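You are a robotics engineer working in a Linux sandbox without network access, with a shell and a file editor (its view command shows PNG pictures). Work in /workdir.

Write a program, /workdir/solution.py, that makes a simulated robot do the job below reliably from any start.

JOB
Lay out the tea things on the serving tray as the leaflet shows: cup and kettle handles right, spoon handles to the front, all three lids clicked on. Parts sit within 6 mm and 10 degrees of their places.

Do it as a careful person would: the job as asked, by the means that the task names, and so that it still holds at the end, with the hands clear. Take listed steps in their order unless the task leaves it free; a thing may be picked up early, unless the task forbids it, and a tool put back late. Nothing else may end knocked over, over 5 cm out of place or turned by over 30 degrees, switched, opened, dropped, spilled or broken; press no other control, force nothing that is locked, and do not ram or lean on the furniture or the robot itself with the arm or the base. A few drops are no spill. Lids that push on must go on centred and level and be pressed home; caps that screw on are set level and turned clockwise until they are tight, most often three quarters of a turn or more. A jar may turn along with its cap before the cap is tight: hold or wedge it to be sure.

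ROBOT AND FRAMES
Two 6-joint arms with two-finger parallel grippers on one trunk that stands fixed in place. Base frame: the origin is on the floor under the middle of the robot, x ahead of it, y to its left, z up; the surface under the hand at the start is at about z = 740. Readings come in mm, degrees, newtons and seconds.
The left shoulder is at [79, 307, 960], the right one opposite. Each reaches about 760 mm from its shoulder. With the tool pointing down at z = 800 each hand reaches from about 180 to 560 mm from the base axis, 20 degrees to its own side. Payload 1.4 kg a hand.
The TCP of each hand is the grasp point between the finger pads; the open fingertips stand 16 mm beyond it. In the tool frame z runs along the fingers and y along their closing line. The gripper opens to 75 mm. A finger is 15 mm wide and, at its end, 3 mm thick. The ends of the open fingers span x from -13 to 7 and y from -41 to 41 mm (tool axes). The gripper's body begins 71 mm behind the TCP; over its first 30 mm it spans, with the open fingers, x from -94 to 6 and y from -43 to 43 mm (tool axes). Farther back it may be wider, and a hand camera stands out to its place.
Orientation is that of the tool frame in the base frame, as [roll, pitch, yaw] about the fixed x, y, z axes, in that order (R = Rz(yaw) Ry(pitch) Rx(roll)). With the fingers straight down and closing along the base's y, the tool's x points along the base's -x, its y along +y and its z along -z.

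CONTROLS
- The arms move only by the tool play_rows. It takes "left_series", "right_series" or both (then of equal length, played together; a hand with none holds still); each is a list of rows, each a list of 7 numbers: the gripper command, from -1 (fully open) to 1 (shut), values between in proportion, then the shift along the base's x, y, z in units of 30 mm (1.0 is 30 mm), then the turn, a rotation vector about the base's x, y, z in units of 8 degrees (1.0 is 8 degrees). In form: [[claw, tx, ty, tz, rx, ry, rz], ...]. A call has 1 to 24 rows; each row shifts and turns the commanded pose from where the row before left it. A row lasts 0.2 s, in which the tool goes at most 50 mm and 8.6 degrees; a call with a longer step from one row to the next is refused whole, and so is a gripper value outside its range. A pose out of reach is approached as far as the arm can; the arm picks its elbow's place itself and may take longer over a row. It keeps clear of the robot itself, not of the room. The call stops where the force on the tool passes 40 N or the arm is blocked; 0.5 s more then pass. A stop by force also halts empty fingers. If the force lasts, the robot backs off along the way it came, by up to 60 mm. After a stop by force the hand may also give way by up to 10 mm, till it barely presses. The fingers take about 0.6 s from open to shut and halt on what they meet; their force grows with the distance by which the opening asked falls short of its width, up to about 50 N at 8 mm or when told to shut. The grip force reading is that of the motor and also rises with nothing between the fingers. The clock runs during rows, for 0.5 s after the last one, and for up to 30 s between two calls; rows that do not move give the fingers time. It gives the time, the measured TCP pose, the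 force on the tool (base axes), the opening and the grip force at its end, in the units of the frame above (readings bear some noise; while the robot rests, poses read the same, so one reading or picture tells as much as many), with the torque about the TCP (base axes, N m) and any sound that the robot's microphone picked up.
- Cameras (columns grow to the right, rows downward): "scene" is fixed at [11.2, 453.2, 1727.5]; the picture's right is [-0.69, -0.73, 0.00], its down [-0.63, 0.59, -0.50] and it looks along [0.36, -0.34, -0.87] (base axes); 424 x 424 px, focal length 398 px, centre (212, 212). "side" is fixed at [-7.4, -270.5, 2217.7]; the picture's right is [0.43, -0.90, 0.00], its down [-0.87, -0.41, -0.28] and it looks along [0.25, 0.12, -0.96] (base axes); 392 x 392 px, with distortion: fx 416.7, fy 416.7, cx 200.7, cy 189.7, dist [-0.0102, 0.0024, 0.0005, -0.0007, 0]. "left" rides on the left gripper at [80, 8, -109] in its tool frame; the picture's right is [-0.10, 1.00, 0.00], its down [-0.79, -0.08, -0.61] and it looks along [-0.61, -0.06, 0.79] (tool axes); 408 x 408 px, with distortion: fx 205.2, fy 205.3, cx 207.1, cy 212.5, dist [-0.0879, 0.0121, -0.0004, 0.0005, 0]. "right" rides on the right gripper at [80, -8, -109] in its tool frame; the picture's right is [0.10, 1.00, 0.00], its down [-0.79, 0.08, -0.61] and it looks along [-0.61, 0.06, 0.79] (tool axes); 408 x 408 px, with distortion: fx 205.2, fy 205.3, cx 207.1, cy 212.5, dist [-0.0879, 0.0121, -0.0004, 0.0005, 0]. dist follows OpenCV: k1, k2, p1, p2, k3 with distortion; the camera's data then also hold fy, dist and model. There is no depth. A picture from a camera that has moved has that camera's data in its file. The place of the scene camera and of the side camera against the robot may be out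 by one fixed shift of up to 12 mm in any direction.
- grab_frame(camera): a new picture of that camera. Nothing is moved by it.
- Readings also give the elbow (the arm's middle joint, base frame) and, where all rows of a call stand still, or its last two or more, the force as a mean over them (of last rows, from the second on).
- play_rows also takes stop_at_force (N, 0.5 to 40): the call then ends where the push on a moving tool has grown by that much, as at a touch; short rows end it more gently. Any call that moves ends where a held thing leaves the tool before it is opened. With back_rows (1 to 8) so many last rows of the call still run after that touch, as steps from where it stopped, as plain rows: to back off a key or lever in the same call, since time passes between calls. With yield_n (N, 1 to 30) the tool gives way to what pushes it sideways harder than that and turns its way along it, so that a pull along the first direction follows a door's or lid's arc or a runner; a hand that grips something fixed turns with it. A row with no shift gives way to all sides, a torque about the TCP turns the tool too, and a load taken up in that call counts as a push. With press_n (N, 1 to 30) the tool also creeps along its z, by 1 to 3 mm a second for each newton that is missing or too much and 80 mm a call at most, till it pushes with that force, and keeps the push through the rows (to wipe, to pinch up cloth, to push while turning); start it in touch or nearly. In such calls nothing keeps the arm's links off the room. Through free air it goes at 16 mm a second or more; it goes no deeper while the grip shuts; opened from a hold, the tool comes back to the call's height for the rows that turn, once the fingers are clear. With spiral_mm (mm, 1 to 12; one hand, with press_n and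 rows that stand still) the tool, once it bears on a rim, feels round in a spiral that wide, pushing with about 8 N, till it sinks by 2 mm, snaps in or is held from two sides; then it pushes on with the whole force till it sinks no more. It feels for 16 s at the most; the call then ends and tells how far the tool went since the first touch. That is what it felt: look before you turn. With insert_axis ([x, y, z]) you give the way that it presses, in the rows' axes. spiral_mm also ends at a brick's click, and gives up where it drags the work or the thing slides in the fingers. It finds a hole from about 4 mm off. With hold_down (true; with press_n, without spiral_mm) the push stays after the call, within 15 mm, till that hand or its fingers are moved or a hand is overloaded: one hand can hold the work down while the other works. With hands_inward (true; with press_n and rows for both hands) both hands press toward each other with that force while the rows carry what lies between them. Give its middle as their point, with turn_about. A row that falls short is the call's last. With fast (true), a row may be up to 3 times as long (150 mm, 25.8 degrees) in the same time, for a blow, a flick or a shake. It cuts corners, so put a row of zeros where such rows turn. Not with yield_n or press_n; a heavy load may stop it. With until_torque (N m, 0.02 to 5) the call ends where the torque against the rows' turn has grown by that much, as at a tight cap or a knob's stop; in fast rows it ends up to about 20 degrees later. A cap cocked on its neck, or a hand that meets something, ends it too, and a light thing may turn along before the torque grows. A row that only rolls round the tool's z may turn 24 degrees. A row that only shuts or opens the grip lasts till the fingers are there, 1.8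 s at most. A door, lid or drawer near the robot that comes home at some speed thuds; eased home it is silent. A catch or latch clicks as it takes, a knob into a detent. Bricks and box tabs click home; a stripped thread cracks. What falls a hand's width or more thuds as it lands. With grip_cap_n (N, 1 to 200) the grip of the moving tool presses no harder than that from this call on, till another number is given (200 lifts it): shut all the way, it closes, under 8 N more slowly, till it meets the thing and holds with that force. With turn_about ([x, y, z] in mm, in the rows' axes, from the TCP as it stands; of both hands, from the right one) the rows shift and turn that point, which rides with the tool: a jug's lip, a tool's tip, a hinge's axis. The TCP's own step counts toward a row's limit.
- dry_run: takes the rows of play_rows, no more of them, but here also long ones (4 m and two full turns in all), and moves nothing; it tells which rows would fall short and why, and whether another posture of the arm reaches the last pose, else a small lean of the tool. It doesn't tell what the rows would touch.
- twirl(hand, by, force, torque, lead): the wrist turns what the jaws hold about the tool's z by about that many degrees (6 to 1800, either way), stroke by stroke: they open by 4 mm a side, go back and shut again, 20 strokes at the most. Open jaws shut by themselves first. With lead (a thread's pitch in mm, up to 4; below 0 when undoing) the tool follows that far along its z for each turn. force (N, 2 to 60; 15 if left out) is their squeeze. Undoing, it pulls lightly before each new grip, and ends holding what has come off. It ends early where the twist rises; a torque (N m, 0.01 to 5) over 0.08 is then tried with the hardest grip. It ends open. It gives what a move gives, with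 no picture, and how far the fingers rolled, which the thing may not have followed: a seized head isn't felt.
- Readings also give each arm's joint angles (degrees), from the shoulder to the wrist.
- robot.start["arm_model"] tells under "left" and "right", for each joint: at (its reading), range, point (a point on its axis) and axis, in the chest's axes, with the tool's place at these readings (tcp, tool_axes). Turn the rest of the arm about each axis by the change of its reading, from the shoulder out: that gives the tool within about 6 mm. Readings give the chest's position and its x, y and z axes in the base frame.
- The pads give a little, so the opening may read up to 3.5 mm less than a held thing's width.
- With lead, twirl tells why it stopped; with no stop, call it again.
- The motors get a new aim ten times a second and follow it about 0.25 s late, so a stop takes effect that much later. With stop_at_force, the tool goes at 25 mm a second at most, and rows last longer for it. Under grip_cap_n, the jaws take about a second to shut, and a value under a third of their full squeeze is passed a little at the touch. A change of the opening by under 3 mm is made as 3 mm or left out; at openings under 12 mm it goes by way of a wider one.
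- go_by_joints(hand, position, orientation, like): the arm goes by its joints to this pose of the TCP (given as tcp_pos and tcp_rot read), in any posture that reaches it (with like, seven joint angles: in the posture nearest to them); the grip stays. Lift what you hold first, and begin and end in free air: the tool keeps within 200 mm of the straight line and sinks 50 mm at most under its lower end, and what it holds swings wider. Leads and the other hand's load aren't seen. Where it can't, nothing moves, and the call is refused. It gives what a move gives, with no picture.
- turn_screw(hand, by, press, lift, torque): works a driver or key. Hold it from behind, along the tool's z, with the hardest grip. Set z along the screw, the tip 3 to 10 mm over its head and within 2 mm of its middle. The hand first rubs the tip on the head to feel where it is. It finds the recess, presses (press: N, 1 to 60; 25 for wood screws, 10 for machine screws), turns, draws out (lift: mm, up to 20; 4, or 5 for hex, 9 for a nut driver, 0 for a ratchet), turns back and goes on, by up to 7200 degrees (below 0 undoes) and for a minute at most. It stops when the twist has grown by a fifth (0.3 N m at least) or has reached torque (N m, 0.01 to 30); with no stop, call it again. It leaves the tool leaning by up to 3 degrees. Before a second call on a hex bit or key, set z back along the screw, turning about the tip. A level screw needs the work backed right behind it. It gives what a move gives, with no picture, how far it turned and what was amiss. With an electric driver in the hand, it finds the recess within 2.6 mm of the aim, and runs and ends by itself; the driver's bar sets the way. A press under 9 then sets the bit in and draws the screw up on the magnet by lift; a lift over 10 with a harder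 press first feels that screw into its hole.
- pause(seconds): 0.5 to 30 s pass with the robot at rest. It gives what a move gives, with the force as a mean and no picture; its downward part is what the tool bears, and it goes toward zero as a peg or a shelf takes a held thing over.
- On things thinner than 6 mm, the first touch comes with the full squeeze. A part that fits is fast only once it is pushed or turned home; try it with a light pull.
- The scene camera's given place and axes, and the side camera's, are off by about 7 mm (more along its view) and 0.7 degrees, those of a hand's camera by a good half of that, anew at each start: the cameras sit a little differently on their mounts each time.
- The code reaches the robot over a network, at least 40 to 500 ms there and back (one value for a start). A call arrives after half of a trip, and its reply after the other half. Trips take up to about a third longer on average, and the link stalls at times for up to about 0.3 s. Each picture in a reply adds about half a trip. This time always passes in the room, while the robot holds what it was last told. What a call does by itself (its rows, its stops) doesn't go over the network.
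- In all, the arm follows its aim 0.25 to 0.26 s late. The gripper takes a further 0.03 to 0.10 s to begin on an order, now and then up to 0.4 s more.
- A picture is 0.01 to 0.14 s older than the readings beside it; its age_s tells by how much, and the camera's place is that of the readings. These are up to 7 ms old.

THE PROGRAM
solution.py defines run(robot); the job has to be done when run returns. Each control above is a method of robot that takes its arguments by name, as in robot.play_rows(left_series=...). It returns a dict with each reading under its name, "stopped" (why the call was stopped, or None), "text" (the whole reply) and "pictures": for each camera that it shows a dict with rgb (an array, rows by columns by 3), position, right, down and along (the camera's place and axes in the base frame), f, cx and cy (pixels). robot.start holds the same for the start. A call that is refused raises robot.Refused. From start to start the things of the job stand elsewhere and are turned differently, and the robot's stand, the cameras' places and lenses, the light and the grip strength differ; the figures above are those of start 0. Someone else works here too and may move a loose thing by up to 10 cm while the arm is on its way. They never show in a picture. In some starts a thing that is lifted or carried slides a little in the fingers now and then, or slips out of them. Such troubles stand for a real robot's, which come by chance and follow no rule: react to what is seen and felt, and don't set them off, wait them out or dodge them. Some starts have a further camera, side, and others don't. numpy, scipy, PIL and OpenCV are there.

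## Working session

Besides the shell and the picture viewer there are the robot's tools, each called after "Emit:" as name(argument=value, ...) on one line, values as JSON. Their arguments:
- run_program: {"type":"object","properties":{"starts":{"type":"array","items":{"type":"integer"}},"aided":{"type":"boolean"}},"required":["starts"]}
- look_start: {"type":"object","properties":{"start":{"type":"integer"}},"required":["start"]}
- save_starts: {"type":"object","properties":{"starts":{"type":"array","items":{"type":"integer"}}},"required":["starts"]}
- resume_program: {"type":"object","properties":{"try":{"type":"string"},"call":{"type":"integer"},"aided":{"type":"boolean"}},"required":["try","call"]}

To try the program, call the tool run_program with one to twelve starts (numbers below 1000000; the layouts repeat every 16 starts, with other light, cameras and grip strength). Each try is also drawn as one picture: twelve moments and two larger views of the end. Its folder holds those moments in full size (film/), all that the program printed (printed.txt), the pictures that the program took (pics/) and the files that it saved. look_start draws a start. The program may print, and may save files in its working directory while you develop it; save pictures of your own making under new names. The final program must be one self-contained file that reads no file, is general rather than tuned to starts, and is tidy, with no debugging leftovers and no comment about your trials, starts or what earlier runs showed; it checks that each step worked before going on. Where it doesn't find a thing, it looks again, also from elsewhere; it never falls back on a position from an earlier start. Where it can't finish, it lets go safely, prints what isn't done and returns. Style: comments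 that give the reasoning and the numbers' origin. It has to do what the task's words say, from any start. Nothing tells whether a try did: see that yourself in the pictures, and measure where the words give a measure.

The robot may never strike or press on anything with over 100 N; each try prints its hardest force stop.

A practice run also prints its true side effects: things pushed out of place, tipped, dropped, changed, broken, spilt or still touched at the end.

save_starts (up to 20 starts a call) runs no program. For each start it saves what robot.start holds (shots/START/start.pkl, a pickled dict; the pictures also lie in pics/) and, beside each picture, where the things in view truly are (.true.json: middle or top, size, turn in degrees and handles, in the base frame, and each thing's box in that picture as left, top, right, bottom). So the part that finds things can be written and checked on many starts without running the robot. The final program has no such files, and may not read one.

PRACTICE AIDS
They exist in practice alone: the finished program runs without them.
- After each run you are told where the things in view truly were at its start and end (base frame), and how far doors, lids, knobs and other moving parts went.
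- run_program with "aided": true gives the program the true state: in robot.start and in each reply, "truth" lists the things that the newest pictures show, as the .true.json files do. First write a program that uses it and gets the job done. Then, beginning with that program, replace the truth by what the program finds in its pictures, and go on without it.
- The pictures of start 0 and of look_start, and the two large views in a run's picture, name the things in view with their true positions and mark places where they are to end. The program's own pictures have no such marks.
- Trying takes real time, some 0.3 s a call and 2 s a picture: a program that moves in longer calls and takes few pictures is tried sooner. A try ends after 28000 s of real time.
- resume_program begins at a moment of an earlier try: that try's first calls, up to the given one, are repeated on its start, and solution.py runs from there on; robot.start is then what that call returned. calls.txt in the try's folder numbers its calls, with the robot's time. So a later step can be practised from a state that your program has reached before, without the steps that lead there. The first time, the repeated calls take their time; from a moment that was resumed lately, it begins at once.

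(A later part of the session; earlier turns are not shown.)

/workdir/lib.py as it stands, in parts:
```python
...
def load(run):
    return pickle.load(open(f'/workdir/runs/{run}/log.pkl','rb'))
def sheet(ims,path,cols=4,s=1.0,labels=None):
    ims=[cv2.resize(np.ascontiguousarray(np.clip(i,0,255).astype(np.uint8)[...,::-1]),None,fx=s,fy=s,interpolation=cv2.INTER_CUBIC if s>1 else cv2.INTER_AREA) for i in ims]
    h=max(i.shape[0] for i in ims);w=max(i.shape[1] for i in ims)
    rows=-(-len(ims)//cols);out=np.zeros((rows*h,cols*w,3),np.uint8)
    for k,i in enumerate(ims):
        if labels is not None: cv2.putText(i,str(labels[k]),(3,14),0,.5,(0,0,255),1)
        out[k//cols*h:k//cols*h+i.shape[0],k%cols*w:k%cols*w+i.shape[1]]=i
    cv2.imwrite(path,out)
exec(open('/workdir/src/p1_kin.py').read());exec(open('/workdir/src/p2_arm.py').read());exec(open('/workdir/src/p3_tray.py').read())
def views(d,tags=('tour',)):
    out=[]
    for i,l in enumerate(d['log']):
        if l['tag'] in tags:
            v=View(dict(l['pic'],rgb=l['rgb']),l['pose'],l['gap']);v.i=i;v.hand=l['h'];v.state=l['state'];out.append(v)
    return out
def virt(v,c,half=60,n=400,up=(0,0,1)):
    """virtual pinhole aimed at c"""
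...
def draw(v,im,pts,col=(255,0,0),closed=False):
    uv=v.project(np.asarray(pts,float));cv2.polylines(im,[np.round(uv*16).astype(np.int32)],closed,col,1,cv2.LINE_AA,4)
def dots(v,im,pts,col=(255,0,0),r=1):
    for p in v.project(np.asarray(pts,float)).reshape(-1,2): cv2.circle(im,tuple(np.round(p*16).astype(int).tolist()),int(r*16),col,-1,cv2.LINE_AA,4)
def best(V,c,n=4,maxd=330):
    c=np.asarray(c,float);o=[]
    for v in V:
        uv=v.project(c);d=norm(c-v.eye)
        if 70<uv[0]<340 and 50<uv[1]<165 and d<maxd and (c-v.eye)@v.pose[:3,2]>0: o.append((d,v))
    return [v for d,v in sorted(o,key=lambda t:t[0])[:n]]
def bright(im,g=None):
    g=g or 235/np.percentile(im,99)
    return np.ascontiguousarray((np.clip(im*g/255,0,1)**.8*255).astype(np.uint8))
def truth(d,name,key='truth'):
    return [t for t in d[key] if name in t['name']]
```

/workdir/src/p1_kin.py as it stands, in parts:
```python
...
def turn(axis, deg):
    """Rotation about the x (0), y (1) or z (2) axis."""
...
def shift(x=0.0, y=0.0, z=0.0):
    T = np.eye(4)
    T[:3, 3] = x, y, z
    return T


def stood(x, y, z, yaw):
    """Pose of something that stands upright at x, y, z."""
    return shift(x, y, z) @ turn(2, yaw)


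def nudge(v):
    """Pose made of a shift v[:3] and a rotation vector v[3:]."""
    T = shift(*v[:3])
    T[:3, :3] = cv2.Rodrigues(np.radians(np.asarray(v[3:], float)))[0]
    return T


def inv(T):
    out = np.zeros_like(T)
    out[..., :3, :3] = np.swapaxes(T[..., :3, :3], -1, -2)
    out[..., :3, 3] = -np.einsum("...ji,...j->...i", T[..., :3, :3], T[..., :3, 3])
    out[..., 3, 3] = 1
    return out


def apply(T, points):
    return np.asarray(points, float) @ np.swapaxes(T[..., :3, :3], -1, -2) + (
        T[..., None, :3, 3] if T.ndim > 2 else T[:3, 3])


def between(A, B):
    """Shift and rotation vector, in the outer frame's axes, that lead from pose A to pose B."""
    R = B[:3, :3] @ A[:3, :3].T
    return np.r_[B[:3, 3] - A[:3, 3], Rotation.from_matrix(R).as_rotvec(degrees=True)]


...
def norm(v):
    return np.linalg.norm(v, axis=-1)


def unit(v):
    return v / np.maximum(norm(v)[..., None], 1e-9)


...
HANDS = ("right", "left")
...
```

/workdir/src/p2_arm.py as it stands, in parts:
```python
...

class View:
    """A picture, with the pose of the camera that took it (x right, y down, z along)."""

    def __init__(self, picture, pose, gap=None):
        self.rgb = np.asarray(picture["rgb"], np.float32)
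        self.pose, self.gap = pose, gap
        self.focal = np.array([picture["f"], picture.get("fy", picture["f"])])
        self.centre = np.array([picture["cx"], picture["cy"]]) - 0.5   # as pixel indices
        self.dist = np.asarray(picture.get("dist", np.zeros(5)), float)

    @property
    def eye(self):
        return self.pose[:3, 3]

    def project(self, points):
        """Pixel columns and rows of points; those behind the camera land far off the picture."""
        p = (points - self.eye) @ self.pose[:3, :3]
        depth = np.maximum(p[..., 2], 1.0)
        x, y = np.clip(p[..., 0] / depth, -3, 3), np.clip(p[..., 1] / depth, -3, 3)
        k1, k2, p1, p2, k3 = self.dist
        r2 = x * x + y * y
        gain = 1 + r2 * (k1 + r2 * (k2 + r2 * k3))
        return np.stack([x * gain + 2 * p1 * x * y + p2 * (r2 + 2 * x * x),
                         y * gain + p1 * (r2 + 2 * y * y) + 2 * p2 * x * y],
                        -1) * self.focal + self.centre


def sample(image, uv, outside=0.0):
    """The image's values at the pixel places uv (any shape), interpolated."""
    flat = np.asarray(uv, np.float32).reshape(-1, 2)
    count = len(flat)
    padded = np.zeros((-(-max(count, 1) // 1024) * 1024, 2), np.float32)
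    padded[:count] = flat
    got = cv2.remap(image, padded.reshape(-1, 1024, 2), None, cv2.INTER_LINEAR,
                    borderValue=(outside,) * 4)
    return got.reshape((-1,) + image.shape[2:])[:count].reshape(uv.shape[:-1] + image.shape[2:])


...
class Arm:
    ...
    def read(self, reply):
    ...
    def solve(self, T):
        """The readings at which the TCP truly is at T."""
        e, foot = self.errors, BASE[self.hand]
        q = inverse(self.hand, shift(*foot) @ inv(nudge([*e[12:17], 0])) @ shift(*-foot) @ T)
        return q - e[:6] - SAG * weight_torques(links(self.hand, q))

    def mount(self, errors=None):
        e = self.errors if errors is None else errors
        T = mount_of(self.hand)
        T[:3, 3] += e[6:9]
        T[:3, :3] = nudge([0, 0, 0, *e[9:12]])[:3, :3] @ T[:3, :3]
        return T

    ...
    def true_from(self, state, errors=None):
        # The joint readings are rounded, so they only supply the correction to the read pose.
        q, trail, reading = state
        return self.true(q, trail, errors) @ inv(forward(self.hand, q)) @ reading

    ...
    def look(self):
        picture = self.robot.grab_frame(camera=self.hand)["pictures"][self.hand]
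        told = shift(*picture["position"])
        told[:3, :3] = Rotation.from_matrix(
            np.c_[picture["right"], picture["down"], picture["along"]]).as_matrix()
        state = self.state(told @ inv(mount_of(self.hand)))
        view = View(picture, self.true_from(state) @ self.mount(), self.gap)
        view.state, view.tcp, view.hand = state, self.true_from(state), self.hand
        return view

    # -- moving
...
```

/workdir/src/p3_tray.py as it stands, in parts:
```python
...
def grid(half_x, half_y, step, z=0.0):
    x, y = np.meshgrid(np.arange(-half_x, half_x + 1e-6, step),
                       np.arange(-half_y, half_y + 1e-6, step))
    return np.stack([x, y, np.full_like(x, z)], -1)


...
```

View /workdir/v/a.png

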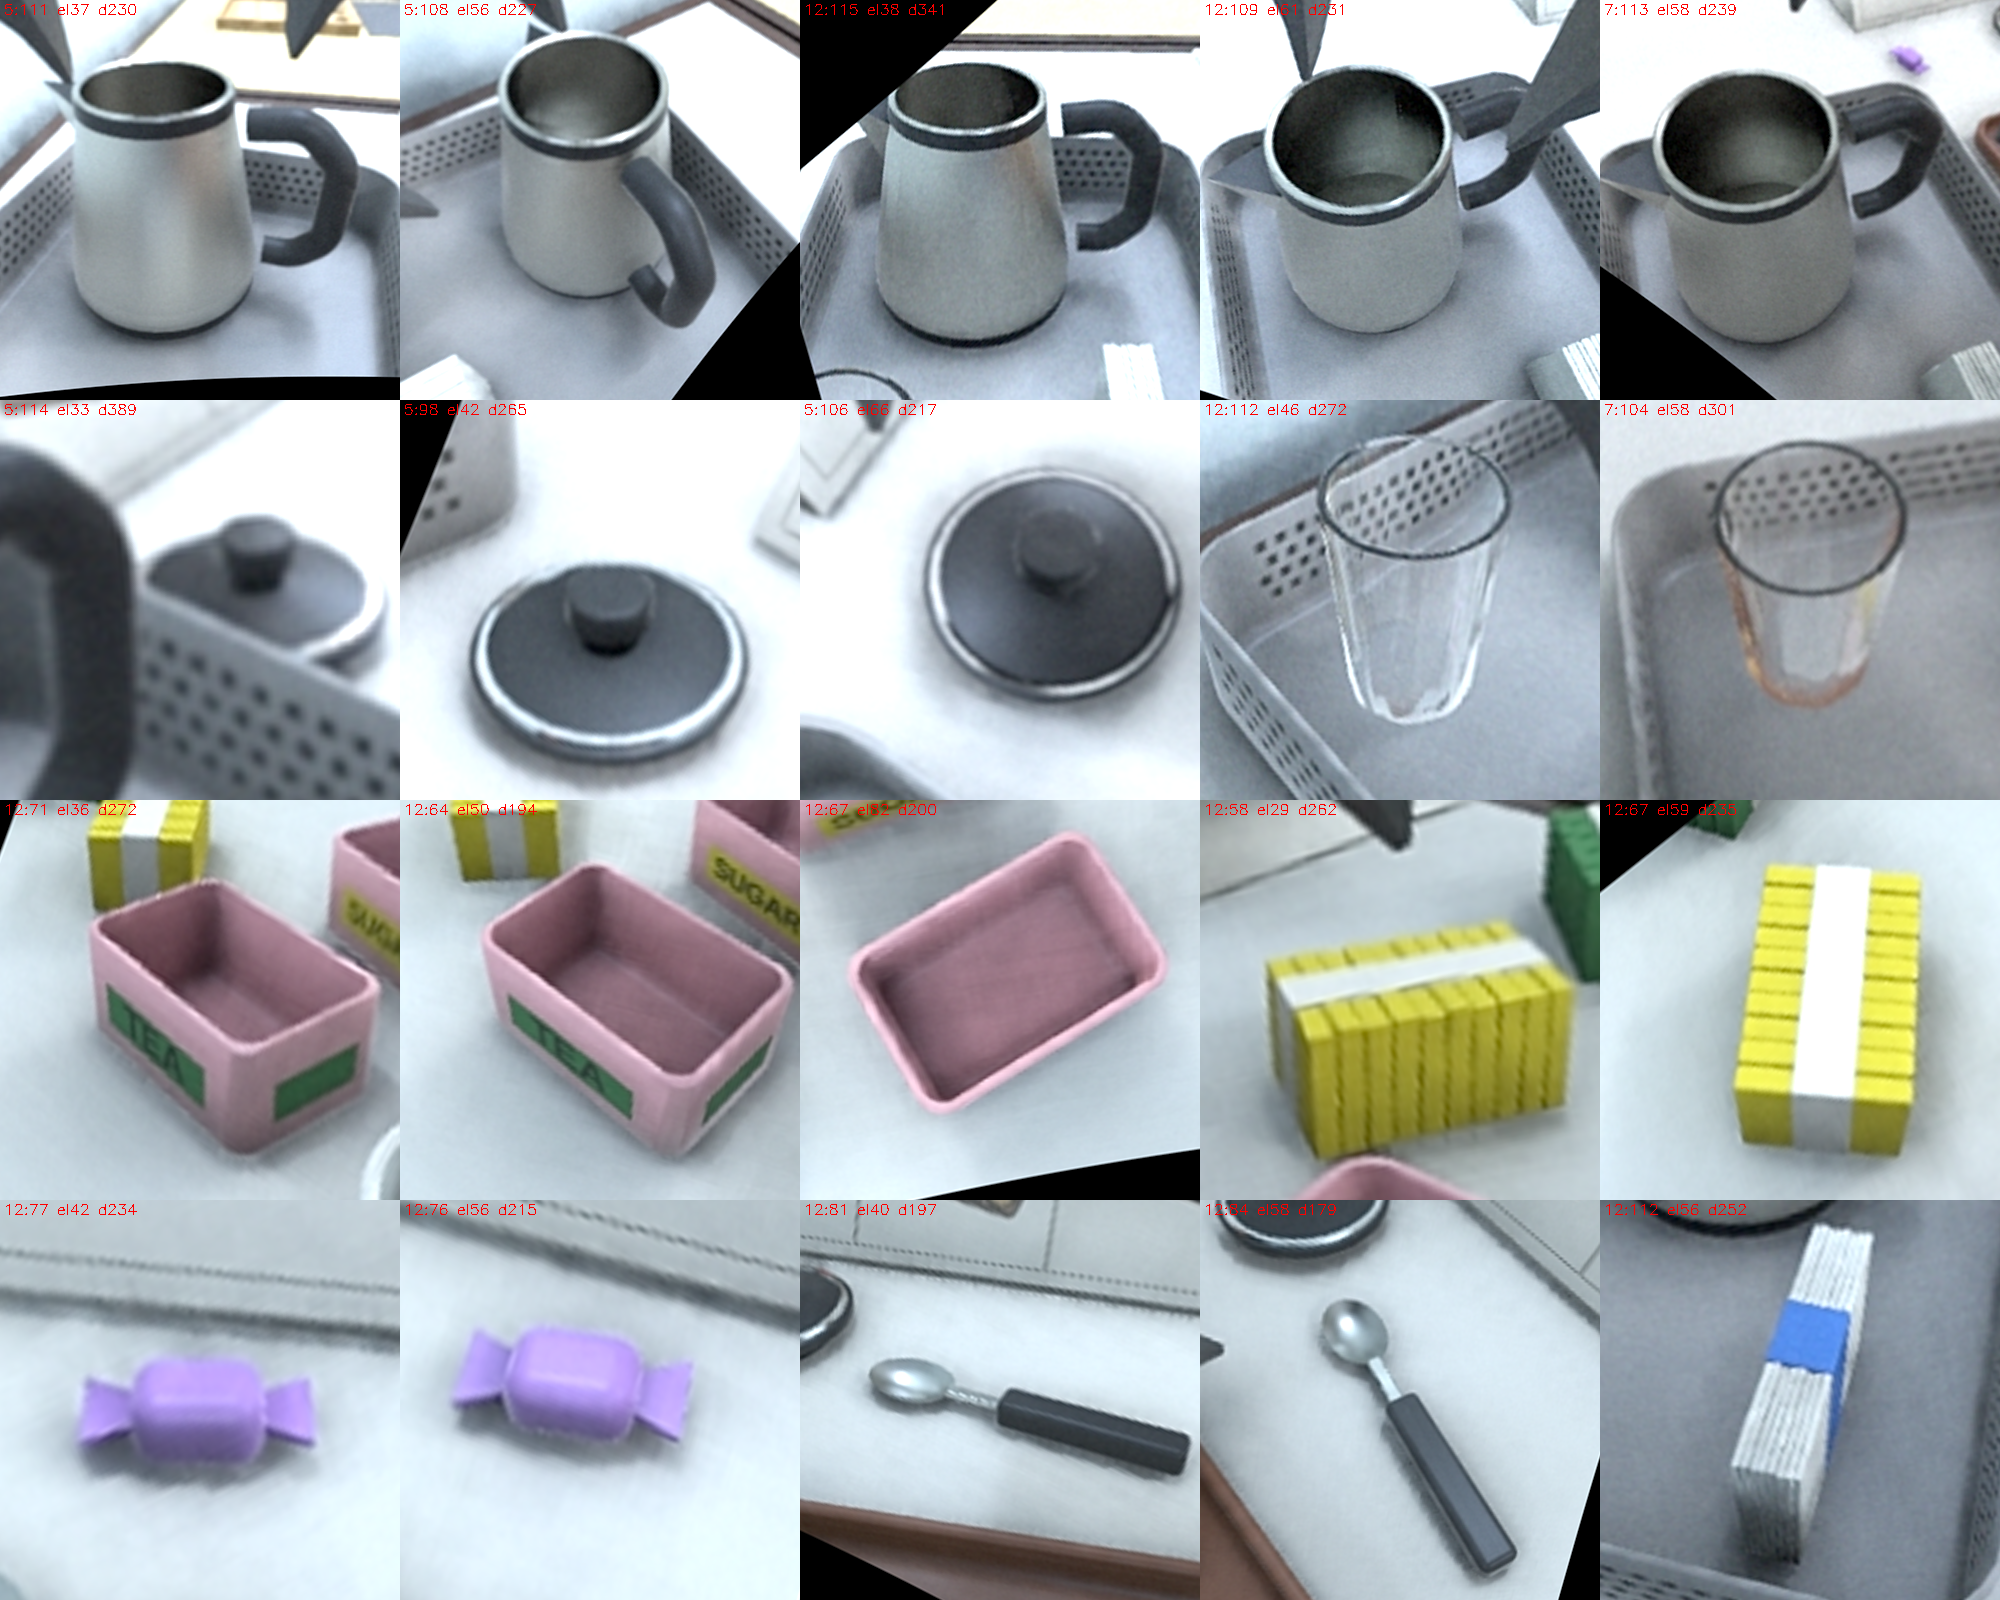

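```bash
cd /workdir; cat > src/p4_mesh.py <<'E'


# ----------------------------------------------------------------------------------------------
# Shapes: coloured quads, lofted between rings of points
# ----------------------------------------------------------------------------------------------


def loft(rings, colours):
    """Quads between successive closed rings, their colours, and the edges with their two quads."""
    rings = np.asarray(rings, float)
    after = np.roll(rings, -1, 1)
    quads = np.stack([rings[:-1], after[:-1], after[1:], rings[1:]], 2)
    index = np.arange(quads[..., 0, 0].size).reshape(quads.shape[:2])
    ends = np.r_[np.stack([rings[1:-1], after[1:-1]], 2), np.stack([rings[:-1], rings[1:]], 2)]
    sides = np.r_[np.stack([index[:-1], index[1:]], 2), np.stack([np.roll(index, 1, 1), index], 2)]
    colours = np.broadcast_to(np.asarray(colours, float), (len(index), 3))
    return (quads.reshape(-1, 4, 3), np.repeat(colours, index.shape[1], 0), ends.reshape(-1, 2, 3),
            sides.reshape(-1, 2))


def profiled(ring, profile, place):
    """Loft ring(size) along a profile of (size, z) corners, from the foot out, up and in.

    A colour in the profile holds from there on."""
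    corners, colours = [], []
    for item in profile:
        if len(item) == 3:
            colour = item
        else:
            corners.append(np.c_[ring(item[0]), np.full(len(ring(0)), item[1])])
            colours.append(colour)
    caps = [c * (0, 0, 1) for c in (corners[0], corners[-1])]
    return loft(apply(place, [caps[0], *corners, caps[1]]), colours + [colour])


def lathe(*profile, place=np.eye(4), sides=28):
    a = np.linspace(0, 2 * np.pi, sides, endpoint=False)
    # The polygon is widened to have its circle's mean radius.
    circle = np.c_[np.cos(a), np.sin(a)] * (1 + (np.pi / sides) ** 2 / 3)
    return profiled(lambda r: r * circle, profile, place)


def slab(half_x, half_y, corner, *profile, place=np.eye(4)):
    """A rounded rectangle, lofted along a profile of (outset, z)."""
    arc = np.radians((0, 30, 60, 90) if corner else (45,))
    signs = np.repeat([(1, 1), (-1, 1), (-1, -1), (1, -1)], len(arc), 0)
    a = np.concatenate([arc + k * np.pi / 2 for k in range(4)])
    out = np.c_[np.cos(a), np.sin(a)] if corner else signs
    return profiled(lambda d: signs * (half_x - corner, half_y - corner) + out * (corner + d),
                    profile, place)


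def box(colour, x, y, z):
    return slab((x[1] - x[0]) / 2, (y[1] - y[0]) / 2, 0, colour, (0, z[0]), (0, z[1]),
                place=shift(np.mean(x), np.mean(y)))


def tube(colour, radius, *path):
    """A round bar along (x, z) corners in the plane y = 0."""
    path = np.insert(np.asarray(path, float), 1, 0, 1)
    side = np.cross((0, 1, 0), unit(np.gradient(path, axis=0)))
    a = np.linspace(0, 2 * np.pi, 10, endpoint=False)[:, None]
    rings = path[:, None] + radius * (np.cos(a) * side[:, None] + np.sin(a) * (0, 1, 0))
    return loft([rings[0] * 0 + path[0], *rings, rings[0] * 0 + path[-1]], colour)


class Shape:
    def __init__(self, *pieces, step=3.5):
        quads, colours, ends, sides = zip(*pieces)
        firsts = np.cumsum([0] + [len(q) for q in quads])
        sides = np.concatenate([s + first for s, first in zip(sides, firsts)])
        self.quads, ends = np.concatenate(quads), np.concatenate(ends)
        q = self.quads
        self.normals = unit(np.cross(q[:, 2] - q[:, 0], q[:, 3] - q[:, 1]))
        # The room is lit from above: in the pictures an upright face is about 0.7 times as bright.
        self.colours = np.concatenate(colours) * (0.7 + 0.3 * self.normals[:, 2:])
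        self.low, self.high = q.min((0, 1)), q.max((0, 1))
        self.middle, self.radius = (self.low + self.high) / 2, norm(self.high - self.low) / 2
        # Points along the edges; those at a crease or a change of colour show from any side.
        along = np.r_[0, np.cumsum(norm(ends[:, 1] - ends[:, 0]))]
        at = np.interp(np.arange(step / 2, along[-1], step), along, np.arange(len(along)))
        self.edge, self.share = at.astype(int), at[:, None] % 1
        start, end = ends[self.edge, 0], ends[self.edge, 1]
        self.ends = ends
        self.points, self.tangents = start + self.share * (end - start), unit(end - start)
        self.sides = sides[self.edge]
        one, two = self.sides.T
        plain = np.concatenate(colours)
        self.marked = ((self.normals[one] * self.normals[two]).sum(1) < 0.6) | (
            norm(plain[one] - plain[two]) > 10)

    def surface(self, step):
        """Points all over the surface, about step apart."""
        points = []
        for a, b, c, d in self.quads:
            u = np.linspace(0, 1, int(max(norm(b - a), norm(c - d)) / step) + 2)[:, None, None]
            v = np.linspace(0, 1, int(max(norm(d - a), norm(c - b)) / step) + 2)[:, None]
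            points.append(((a + u * (b - a)) * (1 - v) + (d + u * (c - d)) * v).reshape(-1, 3))
        points = np.concatenate(points)
        return points[np.unique(np.round(points / step), axis=0, return_index=True)[1]]


def cast(eye, rays, bodies):
    """Distance to, and colour of, what the unit rays from eye meet first among (shape, pose)s."""
    depth, colour = np.full(len(rays), np.inf), np.zeros((len(rays), 3))
    for shape, pose in bodies:
        back = inv(pose)
        local, at = rays @ back[:3, :3].T, apply(back, eye)
        middle = shape.middle - at
        near = np.flatnonzero(middle @ middle - np.maximum(local @ middle, 0) ** 2
                              < shape.radius ** 2)
        if not len(near):
            continue
        height = ((shape.quads[:, 0] - at) * shape.normals).sum(1)
        front = np.flatnonzero(height < 0)
        if not len(front):
            continue
        corners, local = shape.quads[front] - at, local[near].astype(np.float32)
        walls = np.cross(np.roll(corners, -1, 1), corners).astype(np.float32)
        inside = local @ walls[:, 0].T >= -1e-3
        for k in (1, 2, 3):
            inside &= local @ walls[:, k].T >= -1e-3
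        ray, quad = np.nonzero(inside)
        quad = front[quad]
        far = height[quad] / np.minimum((local[ray] * shape.normals[quad]).sum(1), -1e-6)
        order = np.argsort(-far)
        order = order[far[order] < depth[near[ray[order]]]]
        depth[near[ray[order]]], colour[near[ray[order]]] = far[order], shape.colours[quad[order]]
    return depth, colour
E
cat > shapes0.py <<'E'
WHITE,PINK,GREEN,YELLOW,BLUE,PURPLE,CORK,BLACK,STEEL,GREY,BROWN,GOLD=(205,205,205),(205,140,160),(35,105,55),(185,170,30),(60,90,170),(165,110,210),(170,120,70),(45,45,48),(140,140,135),(115,115,118),(100,62,55),(165,135,70)
SHADE=(165,165,165)
def saucer(R=58,zt=16,zb=13,r1=52.5,z1=15,r2=50,z2=14,rw=26,zw=6):
    return Shape(lathe(WHITE,(33,0),(34,4),(R,zb),(R,zt),(r1,z1),BLUE,(r2,z2),WHITE,(rw,zw),(rw-1.5,zw-2.5),sides=36))
def cup(rb=25,R=30,H=62,ri=27,z1=48,z2=52,rf=23,zf=5,h1=55,hz1=52,hz2=16,hr=4):
    r=lambda z:R-(R-rb)*(1-z/H)*.6
    return Shape(lathe(WHITE,(rb,0),(r(10),10),(r(z1),z1),BLUE,(r(z2),z2),WHITE,(R,H),(240,240,240),(ri,H),WHITE,(rf,zf),(90,90,90)),
      tube(WHITE,hr,(28,hz1-2),(40,hz1),(h1-6,hz1-5),(h1-2,(hz1+hz2)/2+2),(h1-8,hz2+7),(38,hz2+1),(26,hz2)))
def coaster(R=34,H=13,ri=29.5,zf=4):
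    return Shape(lathe(CORK,(R,0),(R,H),(ri,H),(ri,zf)))
def stand(R=42,hb=8,a=37,b=30,H=56,yi=12.5,yo=15.5):
    pl=lambda y:lathe(BLACK,(1,y[0]),(1,y[1]),place=shift(0,0,H-b)@turn(0,90)@np.diag([a,b,1,1]),sides=20)
    return Shape(lathe(BLACK,(R,0),(R,hb)),pl((yi,yo)),pl((-yo,-yi)))
def tub(col=GREEN,hx=26,hy=40,c=6,H=40,w=2.5,lx=18,ly=27,z1=10,z2=28):
    return Shape(slab(hx,hy,c,PINK,(0,0),(0,H),(-w,H),(160,100,120),(-w,2.5)),*[box(col,(s*hx-.2,s*hx+.2),(-ly,ly),(z1,z2)) for s in(-1,1)],*[box(col,(-lx,lx),(s*hy-.2,s*hy+.2),(z1,z2)) for s in(-1,1)])
def lid(col=GREEN,hx=29,hy=43,H=10,lx=14,ly=25):
    return Shape(box(PINK,(-hx,hx),(-hy,hy),(0,H)),box(col,(-lx,lx),(-ly,ly),(H-.2,H+.2)))
def pack(col=GREEN,hx=20,hy=32,H=33.5,b=7):
    return Shape(box(col,(-hx,hx),(-hy,hy),(0,H)),box(WHITE,(-b,b),(-hy-.3,hy+.3),(0,H+.3)))
def napkins(hx=50,hy=10.3,H=66,b=12):
    return Shape(box((185,185,185),(-hx,hx),(-hy,hy),(0,H)),box(BLUE,(-b,b),(-hy-.3,hy+.3),(0,H+.3)))
def glass(rb=23,R=30,H=92,ri=28,zr=90):
    return Shape(loft([[(r*np.cos(a),r*np.sin(a),z) for a in np.linspace(0,2*np.pi,28,endpoint=False)] for r,z in((ri,zr),(R,zr),(R,H),(ri,H),(ri,zr),(R,zr))],BLACK))
def kettle(rb=57,zb=6,R=60,zm=20,r2=56,z2=60,rn=43,zc=122,H=132,ri=38,hx=104,hz1=112,hz2=36,hr=8,sx=65):
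    return Shape(lathe(BLACK,(rb,0),(rb,zb),STEEL,(R,zm),(r2,z2),(rn,zc),BLACK,(rn,H),(190,190,190),(ri,H),(40,40,38),(r2-4,z2),(rb-4,8)),
      tube(BLACK,hr,(rn+4,hz1),(hx-28,hz1+2),(hx-5,hz1-16),(hx,(hz1+hz2)/2),(hx-5,hz2+14),(hx-24,hz2),(r2+6,hz2)),
      loft([[(-40,0,115)]*3,[(-40,12,122),(-40,-12,122),(-46,0,98)],[(-sx,0,124)]*3],STEEL))
def klid(R=42,z0=3,z1=8,ri=37,z2=9,zk=14,rk0=8,rk=11,H=30):
    return Shape(lathe(BLACK,(36,0),(R,z0),(R,z1),(200,200,200),(ri,z2),BLACK,(rk0,zk),(rk,H-4),(rk-.5,H)))
def sweet(bx=12,by=9,H=14,L=22,wy=8,wz=7):
    return Shape(slab(bx,by,4,PURPLE,(-3,0),(0,3),(0,H-3),(-3,H)),*[loft(apply(turn(2,a),[[(bx-1,0,wz)]*4,[(bx-1,y*4,wz+z*2) for y,z in((1,1),(-1,1),(-1,-1),(1,-1))],[(L,y*wy,wz+z*1) for y,z in((1,1),(-1,1),(-1,-1),(1,-1))],[(L,0,wz)]*4]),PURPLE) for a in(0,180)])
def spoon(w=7,y0=-58.5,y1=10,H=10,by=42,ba=16.5,bw=11.5,bz=5):
    return Shape(slab(w,(y1-y0)/2,0,BLACK,(-1,0),(0,2),(0,H-2),(-1.5,H),place=shift(0,(y0+y1)/2)),box(STEEL,(-2.5,2.5),(y1,by-ba),(4,6)),lathe(STEEL,(.6,0),(1,bz),(.6,bz+2),place=shift(0,by)@np.diag([bw,ba,1,1]),sides=16))
E
cat > src/p6_see.py <<'E'


# ----------------------------------------------------------------------------------------------
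# Seeing: a shape's pose is fitted so that its edges fall on like steps of colour in the pictures
# ----------------------------------------------------------------------------------------------

# Brightness and two colour differences; these count for more, as shadows leave them alone.
OPPONENT = np.array([[1 / 3, 1 / 3, 1 / 3], [1.1, -1.1, 0], [0.45, 0.45, -0.9]], np.float32).T


def twists(frame, points):
    """How the points move for 1 mm along, and one degree about, each of the frame's axes."""
    axes = frame[:3, :3].T[:, None]
    return np.r_[np.broadcast_to(axes, (3, len(points), 3)),
                 np.radians(np.cross(axes, points - frame[:3, 3]))]


def outline(shape, pose, view, others):
    """The shape's edge points that the view shows: their indices, their places, the edges' normals
    in the picture and the step of colour to expect there."""
    facing = ((apply(inv(pose), view.eye) - shape.quads[:, 0]) * shape.normals).sum(1) > 0
    one, two = facing[shape.sides].T
    index = np.flatnonzero((one != two) | (one & shape.marked))
    points, tangents = apply(pose, shape.points[index]), shape.tangents[index] @ pose[:3, :3].T
    uv = view.project(points)
    across = np.cross(unit(points - view.eye), tangents)
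    keep = (view.free(uv) > 4) & (norm(across) > 0.3)
    index, points, tangents, uv, across = (a[keep] for a in (index, points, tangents, uv, across))
    across = unit(across) / view.focal[0]
    rays, far = unit(points - view.eye), norm(points - view.eye)
    rays = unit(np.r_[rays - across, rays + across])
    own, colour = cast(view.eye, rays, [(shape, pose)])
    depth, behind = cast(view.eye, rays, others)
    behind[np.isinf(depth)] = WHITE
    # A body that stands for the ground may seem to cut into the shape by a few millimetres.
    mine = own < depth + 3
    colour = np.where(mine[:, None], colour, behind).reshape(2, -1, 3) @ OPPONENT
    own, depth = own.reshape(2, -1), np.minimum(own, depth).reshape(2, -1)
    keep = (mine.reshape(2, -1) & (abs(own - far) < 12)).any(0) & (depth.min(0) > far - 12)
    normals = unit(view.project(points + tangents) - uv)[:, ::-1] * (1, -1)
    normals *= np.sign(((view.project(points + 200 * across) - uv) * normals).sum(1))[:, None]
    steps = (colour[1] - colour[0]) / (colour[..., :1].mean(0) + 30)
    return index[keep], points[keep], normals[keep], steps[keep]


class Evidence:
    """What lies across each expected edge of a shape, in half pixels up to reach either way."""

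    def __init__(self, shape, pose, views, others, frame, reach):
        self.offsets = np.arange(-2 * reach, 2 * reach + 1) / 2
        wide = np.arange(-2 * reach - 2, 2 * reach + 3) / 2
        rates, lines, steps, self.parts = [], [], [], []
        for view in views:
            index, points, normals, step = outline(shape, pose, view, others)
            uv = view.project(points)
            rates.append(((view.project(points + 0.1 * twists(frame, points)) - uv)
                          * normals).sum(-1).T / 0.1)
            places = uv[:, None] + wide[:, None] * normals[:, None]
            along = normals[:, None, ::-1] * (0.9, -0.9)
            lines.append((sample(view.lab, places + along, np.nan)
                          + sample(view.lab, places - along, np.nan)) / 2)
            steps.append(step)
            self.parts.append((view, index, uv, normals))
        self.rates, lines, steps = (np.concatenate(a) for a in (rates, lines, steps))
        size = norm(steps)[:, None]
        change = np.nan_to_num(lines[:, 4:] - lines[:, :-4])
        level = np.nan_to_num((lines[:, 4:, 0] + lines[:, :-4, 0]) / 2) + 30
        # Where both sides are expected alike, shading decides which is the brighter.
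        self.rise = np.where(size > 0.2, np.einsum("nsc,nc->ns", change, unit(steps)),
                             abs(change[..., 0]))
        alike = np.clip(self.rise / (norm(change) + 1e-6), 0, 1) ** 3
        strength = (self.rise / level / (0.03 + 0.17 * size)) ** 2
        self.quality = alike * strength / (1 + strength)
        self.weight = np.clip(size[:, 0] / 0.35, 0.4, 1)
        self.peaks = np.zeros_like(self.rise, bool)
        self.peaks[:, 1:-1] = (self.rise[:, 1:-1] > self.rise[:, :-2]) & (
            self.rise[:, 1:-1] >= self.rise[:, 2:])

    def search(self, twists, blur):
        """The support that the edges give to each of the twists."""
        support = cv2.GaussianBlur((self.quality * self.peaks).astype(np.float32), (0, 0),
                                   2 * blur, sigmaY=0.01) * 5 * blur
        support = np.minimum(support, 1) * self.weight[:, None].astype(np.float32)
        support[:, [0, -1]] = 0
        slots = np.clip(2 * (twists @ self.rates.T - self.offsets[0]) + 0.5, 0, len(self.offsets) - 1)
        return support.ravel()[slots.astype(int) + np.arange(len(support)) * len(self.offsets)].sum(1)

    def nearest(self, expected, scale):
        """The best edge near each expected offset: its offset and its quality."""
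        liking = self.quality * self.peaks * np.exp(-((self.offsets - expected[:, None]) / scale) ** 2 / 2)
        rows, slot = np.arange(len(liking)), np.clip(liking.argmax(1), 1, len(self.offsets) - 2)
        before, top, after = (self.rise[rows, slot + k] for k in (-1, 0, 1))
        fine = np.clip((after - before) / np.maximum(4 * top - 2 * (before + after), 1e-6), -0.5, 0.5)
        return self.offsets[slot] + fine / 2, (self.quality * self.peaks)[rows, slot]


def fit(shape, pose, views, others, spread, frame=None, window=None):
    """The shape's pose in the views, from a guess that may be off by spread along and about the
    axes of frame (its own, if none). A window of twists is searched first.

    Gives the pose, the share of its edges that are found there, and how many are in sight."""
    frame = pose if frame is None else frame
    held, total = inv(frame) @ pose, np.zeros(6)
    stages = [(5, 2.0), (3, 1.0)] if window is None else [(0, 0), (4, 1.5), (3, 1.0)]
    for reach, scale in stages:
        if not reach:
            nearest = min(norm(view.eye - frame[:3, 3]) / view.focal[0] for view in views)
            span = norm(window[:, :3]).max() + np.radians(norm(window[:, 3:]).max()) * shape.radius
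        seen = Evidence(shape, frame @ held, views, others, frame,
                        reach or int(min(span / nearest, 30)) + 3)
        if len(seen.weight) < 12:
            return frame @ held, 0.0, 0
        x = np.zeros(6)
        if not reach:
            x = window[(seen.search(window, 1.2) * (1 - 0.01 * norm(window / spread) ** 2)).argmax()]
        for _ in range(3 if reach else 0):
            offsets, quality = seen.nearest(seen.rates @ x, scale)
            # Errors run alike along an edge, so a point counts as if it were 1.5 pixels off.
            w = seen.weight * quality / (1 + ((offsets - seen.rates @ x) / scale * 1.5) ** 2) / 1.5 ** 2
            prior = 1 / np.square(spread)
            x = np.linalg.solve((seen.rates.T * w) @ seen.rates + np.diag(prior),
                                (seen.rates.T * w) @ offsets - prior * total)
        frame, total = frame @ nudge(x), total + x
    found = quality * np.exp(-(offsets - seen.rates @ x) ** 2 / 2 / 1.2 ** 2)
    return frame @ held, found @ seen.weight / seen.weight.sum(), seen.weight.sum()


def window(*axes):
    """All twists made of the given (limit, step) or None along and about x, y and z."""
    ranges = [np.arange(-(a[0] // a[1]), a[0] // a[1] + 1) * a[1] if a else [0.0] for a in axes]
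    return np.stack(np.meshgrid(*ranges), -1).reshape(-1, 6)
E
cat > t22.py <<'E'
from lib import *
# finger silhouettes: minimum-over-pictures brightness
ims=[]
for r in ('5','12'):
  d=load('006_start'+r)
  for h in HANDS:
    A=np.array([l['rgb'] for l in d['log'] if l['h']==h and l['gap']>70]);m=np.percentile(A,90,axis=0)
    v=View(dict([l for l in d['log'] if l['h']==h][0]['pic'],rgb=m),None)
    class R: start=None
    a=Arm.__new__(Arm);a.hand=h;a.errors=d['errors'][h];v.pose=a.mount()
    im=cv2.resize(bright(m,1.6),None,fx=2,fy=2,interpolation=cv2.INTER_CUBIC);v.focal=v.focal*2;v.centre=v.centre*2+.5
    for s in(-1,1):
        draw(v,im,[(7,s*37.5,16),(-13,s*37.5,16),(-13,s*41,16),(7,s*41,16)],closed=True)
        draw(v,im,[(7,s*37.5,16),(7,s*37.5,-71),(7,s*65,-71),(7,s*41,16)],(0,255,0));draw(v,im,[(-13,s*37.5,16),(-94,s*37.5,-71)],(0,255,255))
    ims.append(im[330:750])
sheet(ims,'v/a.png',2)
E
OMP_NUM_THREADS=1 python3 t22.py
```

```text
(no output)
```

View /workdir/v/a.png

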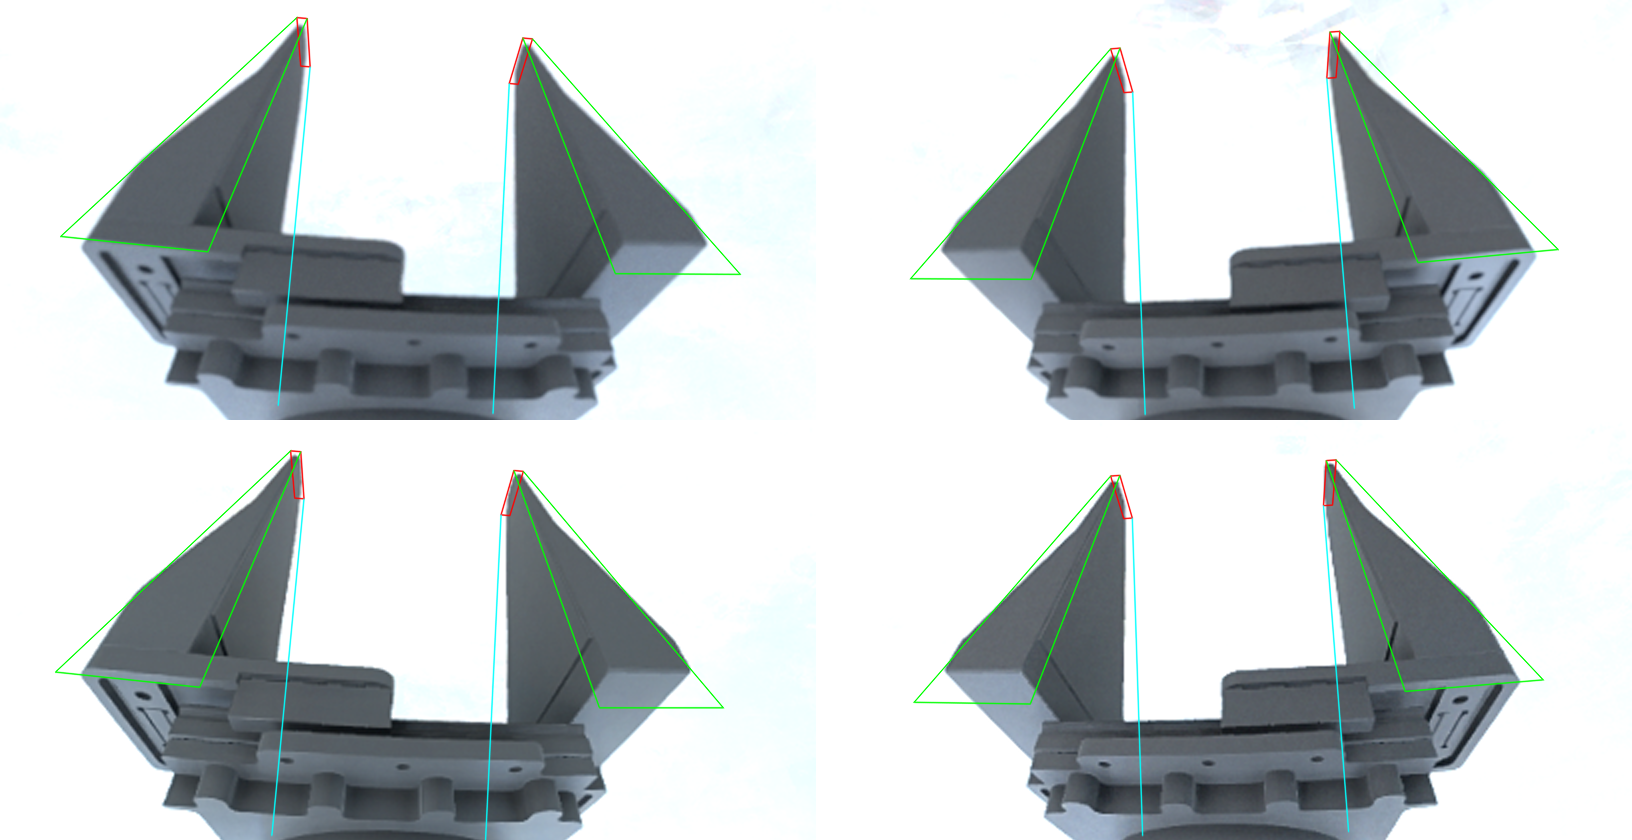

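```bash
cd /workdir; python3 - <<'E'
s=open('src/p2_arm.py').read()
s=s.replace('''    def __init__(self, picture, pose, gap=None):
        self.rgb = np.asarray(picture["rgb"], np.float32)
        self.pose, self.gap = pose, gap
''','''    def __init__(self, picture, pose, gap=None):
        self.rgb = np.asarray(picture["rgb"], np.float32)
        self.lab = cv2.GaussianBlur(self.rgb, (0, 0), 0.5) @ OPPONENT
        self.pose, self.gap = pose, gap
''')
s=s.replace('''

def sample(image''','''
    def mask_hand(self, tcp):
        """Note how far each pixel is from the camera's own gripper and from the picture's border."""
        clear = np.pad(np.ones(np.array(self.rgb.shape[:2]) - 2, np.uint8), 1)
        for solid in hand_solids(self.gap)[:3]:
            uv = self.project(apply(tcp, solid)).astype(np.float32)
            cv2.fillConvexPoly(clear, np.round(cv2.convexHull(uv)).astype(np.int32), 0)
        clear[int(self.project(apply(tcp, (0, 0, -68)))[1]):] = 0
        self.room = cv2.distanceTransform(clear, cv2.DIST_L2, 3)

    def free(self, uv):
        return sample(self.room, uv)


def sample(image''',1)
s=s.replace('''class View:''','''# Brightness and two colour differences; these count for more, as shadows leave them alone.
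OPPONENT = np.array([[1 / 3, 1 / 3, 1 / 3], [1.1, -1.1, 0], [0.45, 0.45, -0.9]], np.float32).T


def hand_solids(gap):
    """Corners of the two fingers, the body, the wrist and the camera, in the tool frame.

    From the task's figures; the fingers' thickening is as their own camera shows it."""
    def block(x, y, z):
        return [(a, b, c) for a in x for b in y for c in z]
    fingers = [[(x, side * (gap / 2 + y), z) for x, y, z in
                block((-13, 7), (0, 3), (16,)) + block((-80, 6), (0, 26), (-66,))] for side in (1, -1)]
    return [np.array(s, float) for s in fingers + [
        block((-94, 6), (-46, 46), (-101, -66)), block((-80, -8), (-36, 36), (-205, -101)),
        block((52, 108), (-32, 32), (-142, -92))]]


class View:''',1)
s=s.replace('''        view.state, view.tcp, view.hand = state, self.true_from(state), self.hand
''','''        view.state, view.tcp, view.hand = state, self.true_from(state), self.hand
        view.mask_hand(view.tcp)
''')
open('src/p2_arm.py','w').write(s)
s=open('src/p6_see.py').read()
a=s.index('# Brightness and two');b=s.index('def twists')
open('src/p6_see.py','w').write(s[:a].rstrip('\n')+'\n\n\n'+s[b:])
s=open('lib.py').read()
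s=s.replace("exec(open('/workdir/src/p3_tray.py').read())","exec(open('/workdir/src/p3_tray.py').read());exec(open('/workdir/src/p4_mesh.py').read());exec(open('/workdir/shapes0.py').read());exec(open('/workdir/src/p6_see.py').read())")
s=s.replace("v.state=l['state'];out.append(v)","v.state=l['state'];a=Arm.__new__(Arm);a.hand=l['h'];a.errors=d['errors'][l['h']];v.pose=a.true_from(v.state)@a.mount();v.tcp=a.true_from(v.state);v.mask_hand(v.tcp);out.append(v)")
s+='''
def overlay(v,shape,pose,others=(),half=None,n=300,g=1.3):
    c=apply(pose,shape.middle);w=virt(v,c,half or shape.radius*1.1,n);im=bright(w.rgb,g)
    i,p,nn,st=outline(shape,pose,v,list(others));dots(w,im,p,(255,0,0),.7);return im
'''
open('lib.py','w').write(s)
E
cat > t23.py <<'E'
from lib import *
import time,functools
D={r:load('006_start'+r) for r in ('5','7','12')}
V={r:views(D[r]) for r in D}
P={'saucer':(saucer,'saucer',0),'cup':(cup,'cup',-13.5),'coaster':(coaster,'coaster',0),'stand':(stand,'stand',0),'tub':(tub,'tea tub',0),'pack':(functools.partial(pack,YELLOW),'sachet',0),'napkins':(napkins,'napkin pack',0),'glass':(glass,'glass',0),'kettle':(kettle,'kettle',-24,),'spoon':(spoon,'spoon',0),
 'lid':(lid,None,0),'klid':(klid,None,0),'sweet':(sweet,None,0)}
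def floor(z): return [(Shape(box(GREY,(150,700),(300,700),(z-1,z)),step=500),np.eye(4))]
out={};ims=[];lab=[]
for k,(mk,nm,off) in P.items():
    sh=mk();out[k]=[]
    for r in D:
        if nm: G=[stood(*t['centre'][:2],t['foot_top_z'][0],t['yaw'])@shift(off) for t in truth(D[r],nm,'end')]
        else:
            sc=[];hand='right' if k=='lid' else None
            reg={'lid':((480,620),(-620,-360)),'klid':((510,660),(-120,340)),'sweet':((510,660),(-150,300))}[k]
            for x in np.arange(*reg[0],25):
              for y in np.arange(*reg[1],25):
                vs=best(V[r],(x,y,745),1,330)
                if not vs: continue
                c=sample(vs[0].rgb,vs[0].project(np.array([x,y,748.])+grid(12,12,4))).reshape(-1,3)
                m={'lid':(c[:,1]>c[:,0]*1.5),'klid':c.max(1)<70,'sweet':(c[:,2]>c[:,1]*1.35)&(c[:,0]>c[:,1]*1.1)}[k].mean()
                if m>(.7 if k=='klid' else .1):
                  for yaw in (0,) if k=='klid' else range(0,180,30):
                    p,s,n=fit(sh,stood(x,y,740,yaw),vs,[],np.array([30,30,3,.1,.1,30]),window=window((20,2),(20,2),None,None,None,(15,5)));sc.append((s,p))
            G=[max(sc,key=lambda t:t[0])[1]]
        for g in G:
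            oth=floor(744) if g[2,3]>743.5 and nm else []
            vs=best(V[r],apply(g,sh.middle),14,320);vs=[v for v in vs if v.hand==vs[0].hand]
            if not vs: continue
            t0=time.time()
            p,s,n=fit(sh,g,vs,oth,np.array([30,30,5,.5,.5,30]),window=window((14,2),(14,2),(6,3),None,None,(4,4)))
            p,s,n=fit(sh,p,vs,oth,np.array([30,30,5,.5,.5,30]))
            print(k,r,len(vs),np.round(between(g,p),1),round(s,2),int(n),round(time.time()-t0,2))
            out[k].append((r,[v.i for v in vs],p,bool(oth)))
pickle.dump(out,open('poses0.pkl','wb'))
E
OMP_NUM_THREADS=1 python3 t23.py
```

```text
saucer 5 4 [ 8.1  1.5 -1.   0.5 -0.1 -3.5] 0.52 1055 0.16
saucer 5 5 [ 7.3  1.6 -0.1 -0.2  0.1  3.8] 0.58 1246 0.11
saucer 7 4 [ 2.8 -0.2 -0.9 -0.1 -0.2 -0.4] 0.62 1039 0.08
saucer 7 6 [ 2.2 -0.6 -0.7  0.  -0.  -0.1] 0.64 1463 0.13
saucer 12 3 [-3.8 -3.6 -0.2  0.1  0.5 -0.9] 0.58 755 0.05
saucer 12 4 [-8.4 -5.8  0.3 -0.8 -0.2  3.9] 0.65 992 0.06
cup 5 6 [ 8.6  3.3 -2.2  1.  -1.6  1.8] 0.39 1066 0.07
cup 5 4 [ 5.4  1.  -2.5  0.9 -0.3 -0.4] 0.34 566 0.05
cup 7 4 [ 1.8 -0.4 -2.3  0.3 -0.6 -0.2] 0.39 637 0.06
cup 7 6 [ 1.5 -0.2 -1.7  0.6 -0.2 -1.2] 0.35 1168 0.09
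cup 12 5 [-3.3 -5.5 -2.6 -0.3 -0.7 -0.3] 0.38 866 0.07
cup 12 5 [-5.3 -4.8 -1.9  0.4  0.4 -5. ] 0.38 770 0.06
coaster 5 8 [ 7.7  1.9 -1.9  0.2  0.1 -1.5] 0.6 1334 0.1
coaster 7 4 [ 2.2 -0.2 -1.8  0.1 -0.2 -4. ] 0.56 646 0.05
coaster 12 6 [-7.  -7.1 -2.6 -0.5  0.   5.3] 0.55 955 0.07
stand 5 6 [ 7.4  1.  -3.  -0.8  0.7 -0.7] 0.51 1051 0.09
stand 7 4 [ 2.3 -0.2 -1.3  1.2  1.  -0.1] 0.52 668 0.06
stand 12 4 [-4.8 -9.4 -2.8 -0.5  0.7 -0.4] 0.65 684 0.05
tub 5 8 [ 7.5  1.5 -3.6 -0.1  0.8  0.1] 0.28 2494 0.21
tub 7 6 [ 3.6 -2.  -3.6  0.1  0.2  0. ] 0.36 1679 0.11
tub 12 8 [-4.5 -7.7 -3.8 -0.4  0.7 -0.9] 0.3 2511 0.16
pack 5 4 [ 8.3  1.8 -4.3  0.  -0.5  0.5] 0.6 630 0.04
pack 7 10 [ 3.3 -0.5 -2.2  0.1 -0.2 -0.5] 0.54 1584 0.1
pack 12 9 [-4.2 -9.4 -3.  -0.1 -0.2 -1.3] 0.59 1442 0.09
napkins 5 11 [ 7.4  2.6 -2.6  0.2 -0.3 -0. ] 0.71 1563 0.12
napkins 7 11 [ 3.4  2.1 -2.4  0.4 -0.2 -0.2] 0.71 1584 0.12
napkins 12 9 [ 2.8 -2.  -0.9  0.5  0.2 -0.7] 0.75 1300 0.1
glass 5 9 [ 6.3  2.3 -2.2 -0.3  0.3 -5.8] 0.73 1407 0.09
glass 7 8 [ 1.7  2.5 -1.3  0.1  0.6 -7.7] 0.69 1248 0.08
glass 12 3 [ 4.3 -2.5 -0.2 -0.3  0.4 -2.3] 0.76 459 0.03
kettle 5 7 [ 3.9 -0.4 -3.6 -0.8  2.   1. ] 0.45 2234 0.19
kettle 7 7 [-0.9  0.8 -3.2  0.2  2.3  1.5] 0.43 2205 0.17
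kettle 12 7 [ 1.6 -6.1 -2.5  0.3  2.3  0.4] 0.52 2220 0.16
spoon 5 3 [ 5.2  2.4  0.   0.2 -0.   0. ] 0.36 280 0.02
spoon 5 8 [ 6.2  1.1 -3.9 -0.9 -0.   3. ] 0.43 772 0.06
spoon 7 7 [ 3.7 -0.2 -0.9  0.5 -0.3 -0.5] 0.38 644 0.05
spoon 7 11 [ 2.3 -1.3 -0.8  0.9 -0.2  0.1] 0.46 1067 0.07
spoon 12 10 [ 1.  -5.6 -2.9  1.2 -0.3  0.3] 0.45 951 0.07
spoon 12 3 [-3.1 -5.7 -0.6  0.2 -0.1 -1.6] 0.4 245 0.02
lid 5 7 [ 3.7 -0.6 -2.   0.7 -0.6 -0.3] 0.45 1298 0.08
lid 7 6 [ 3.4 -0.2 -1.   0.1 -0.4  0.2] 0.61 1150 0.07
lid 12 5 [-0.1 -0.5 -1.1 -0.  -0.4  0.3] 0.45 898 0.06
klid 5 7 [-0.1 -0.3  0.1  0.1 -0.4 -1.1] 0.39 1080 0.13
klid 7 6 [ 8.   0.9 -4.5  0.4  2.   4.9] 0.45 950 0.08
klid 12 8 [-3.3 -2.6  1.7 -0.1  1.8  2.5] 0.47 1279 0.11
sweet 5 8 [ 5.1 -3.1 -2.2  0.1  0.7  2.6] 0.29 474 0.04
sweet 7 8 [ 3.8  4.  -3.7 -0.1  0.5  0.5] 0.31 448 0.04
sweet 12 2 [ 5.4  2.5 -8.4 -0.  -0.  -1. ] 0.23 119 0.01
```

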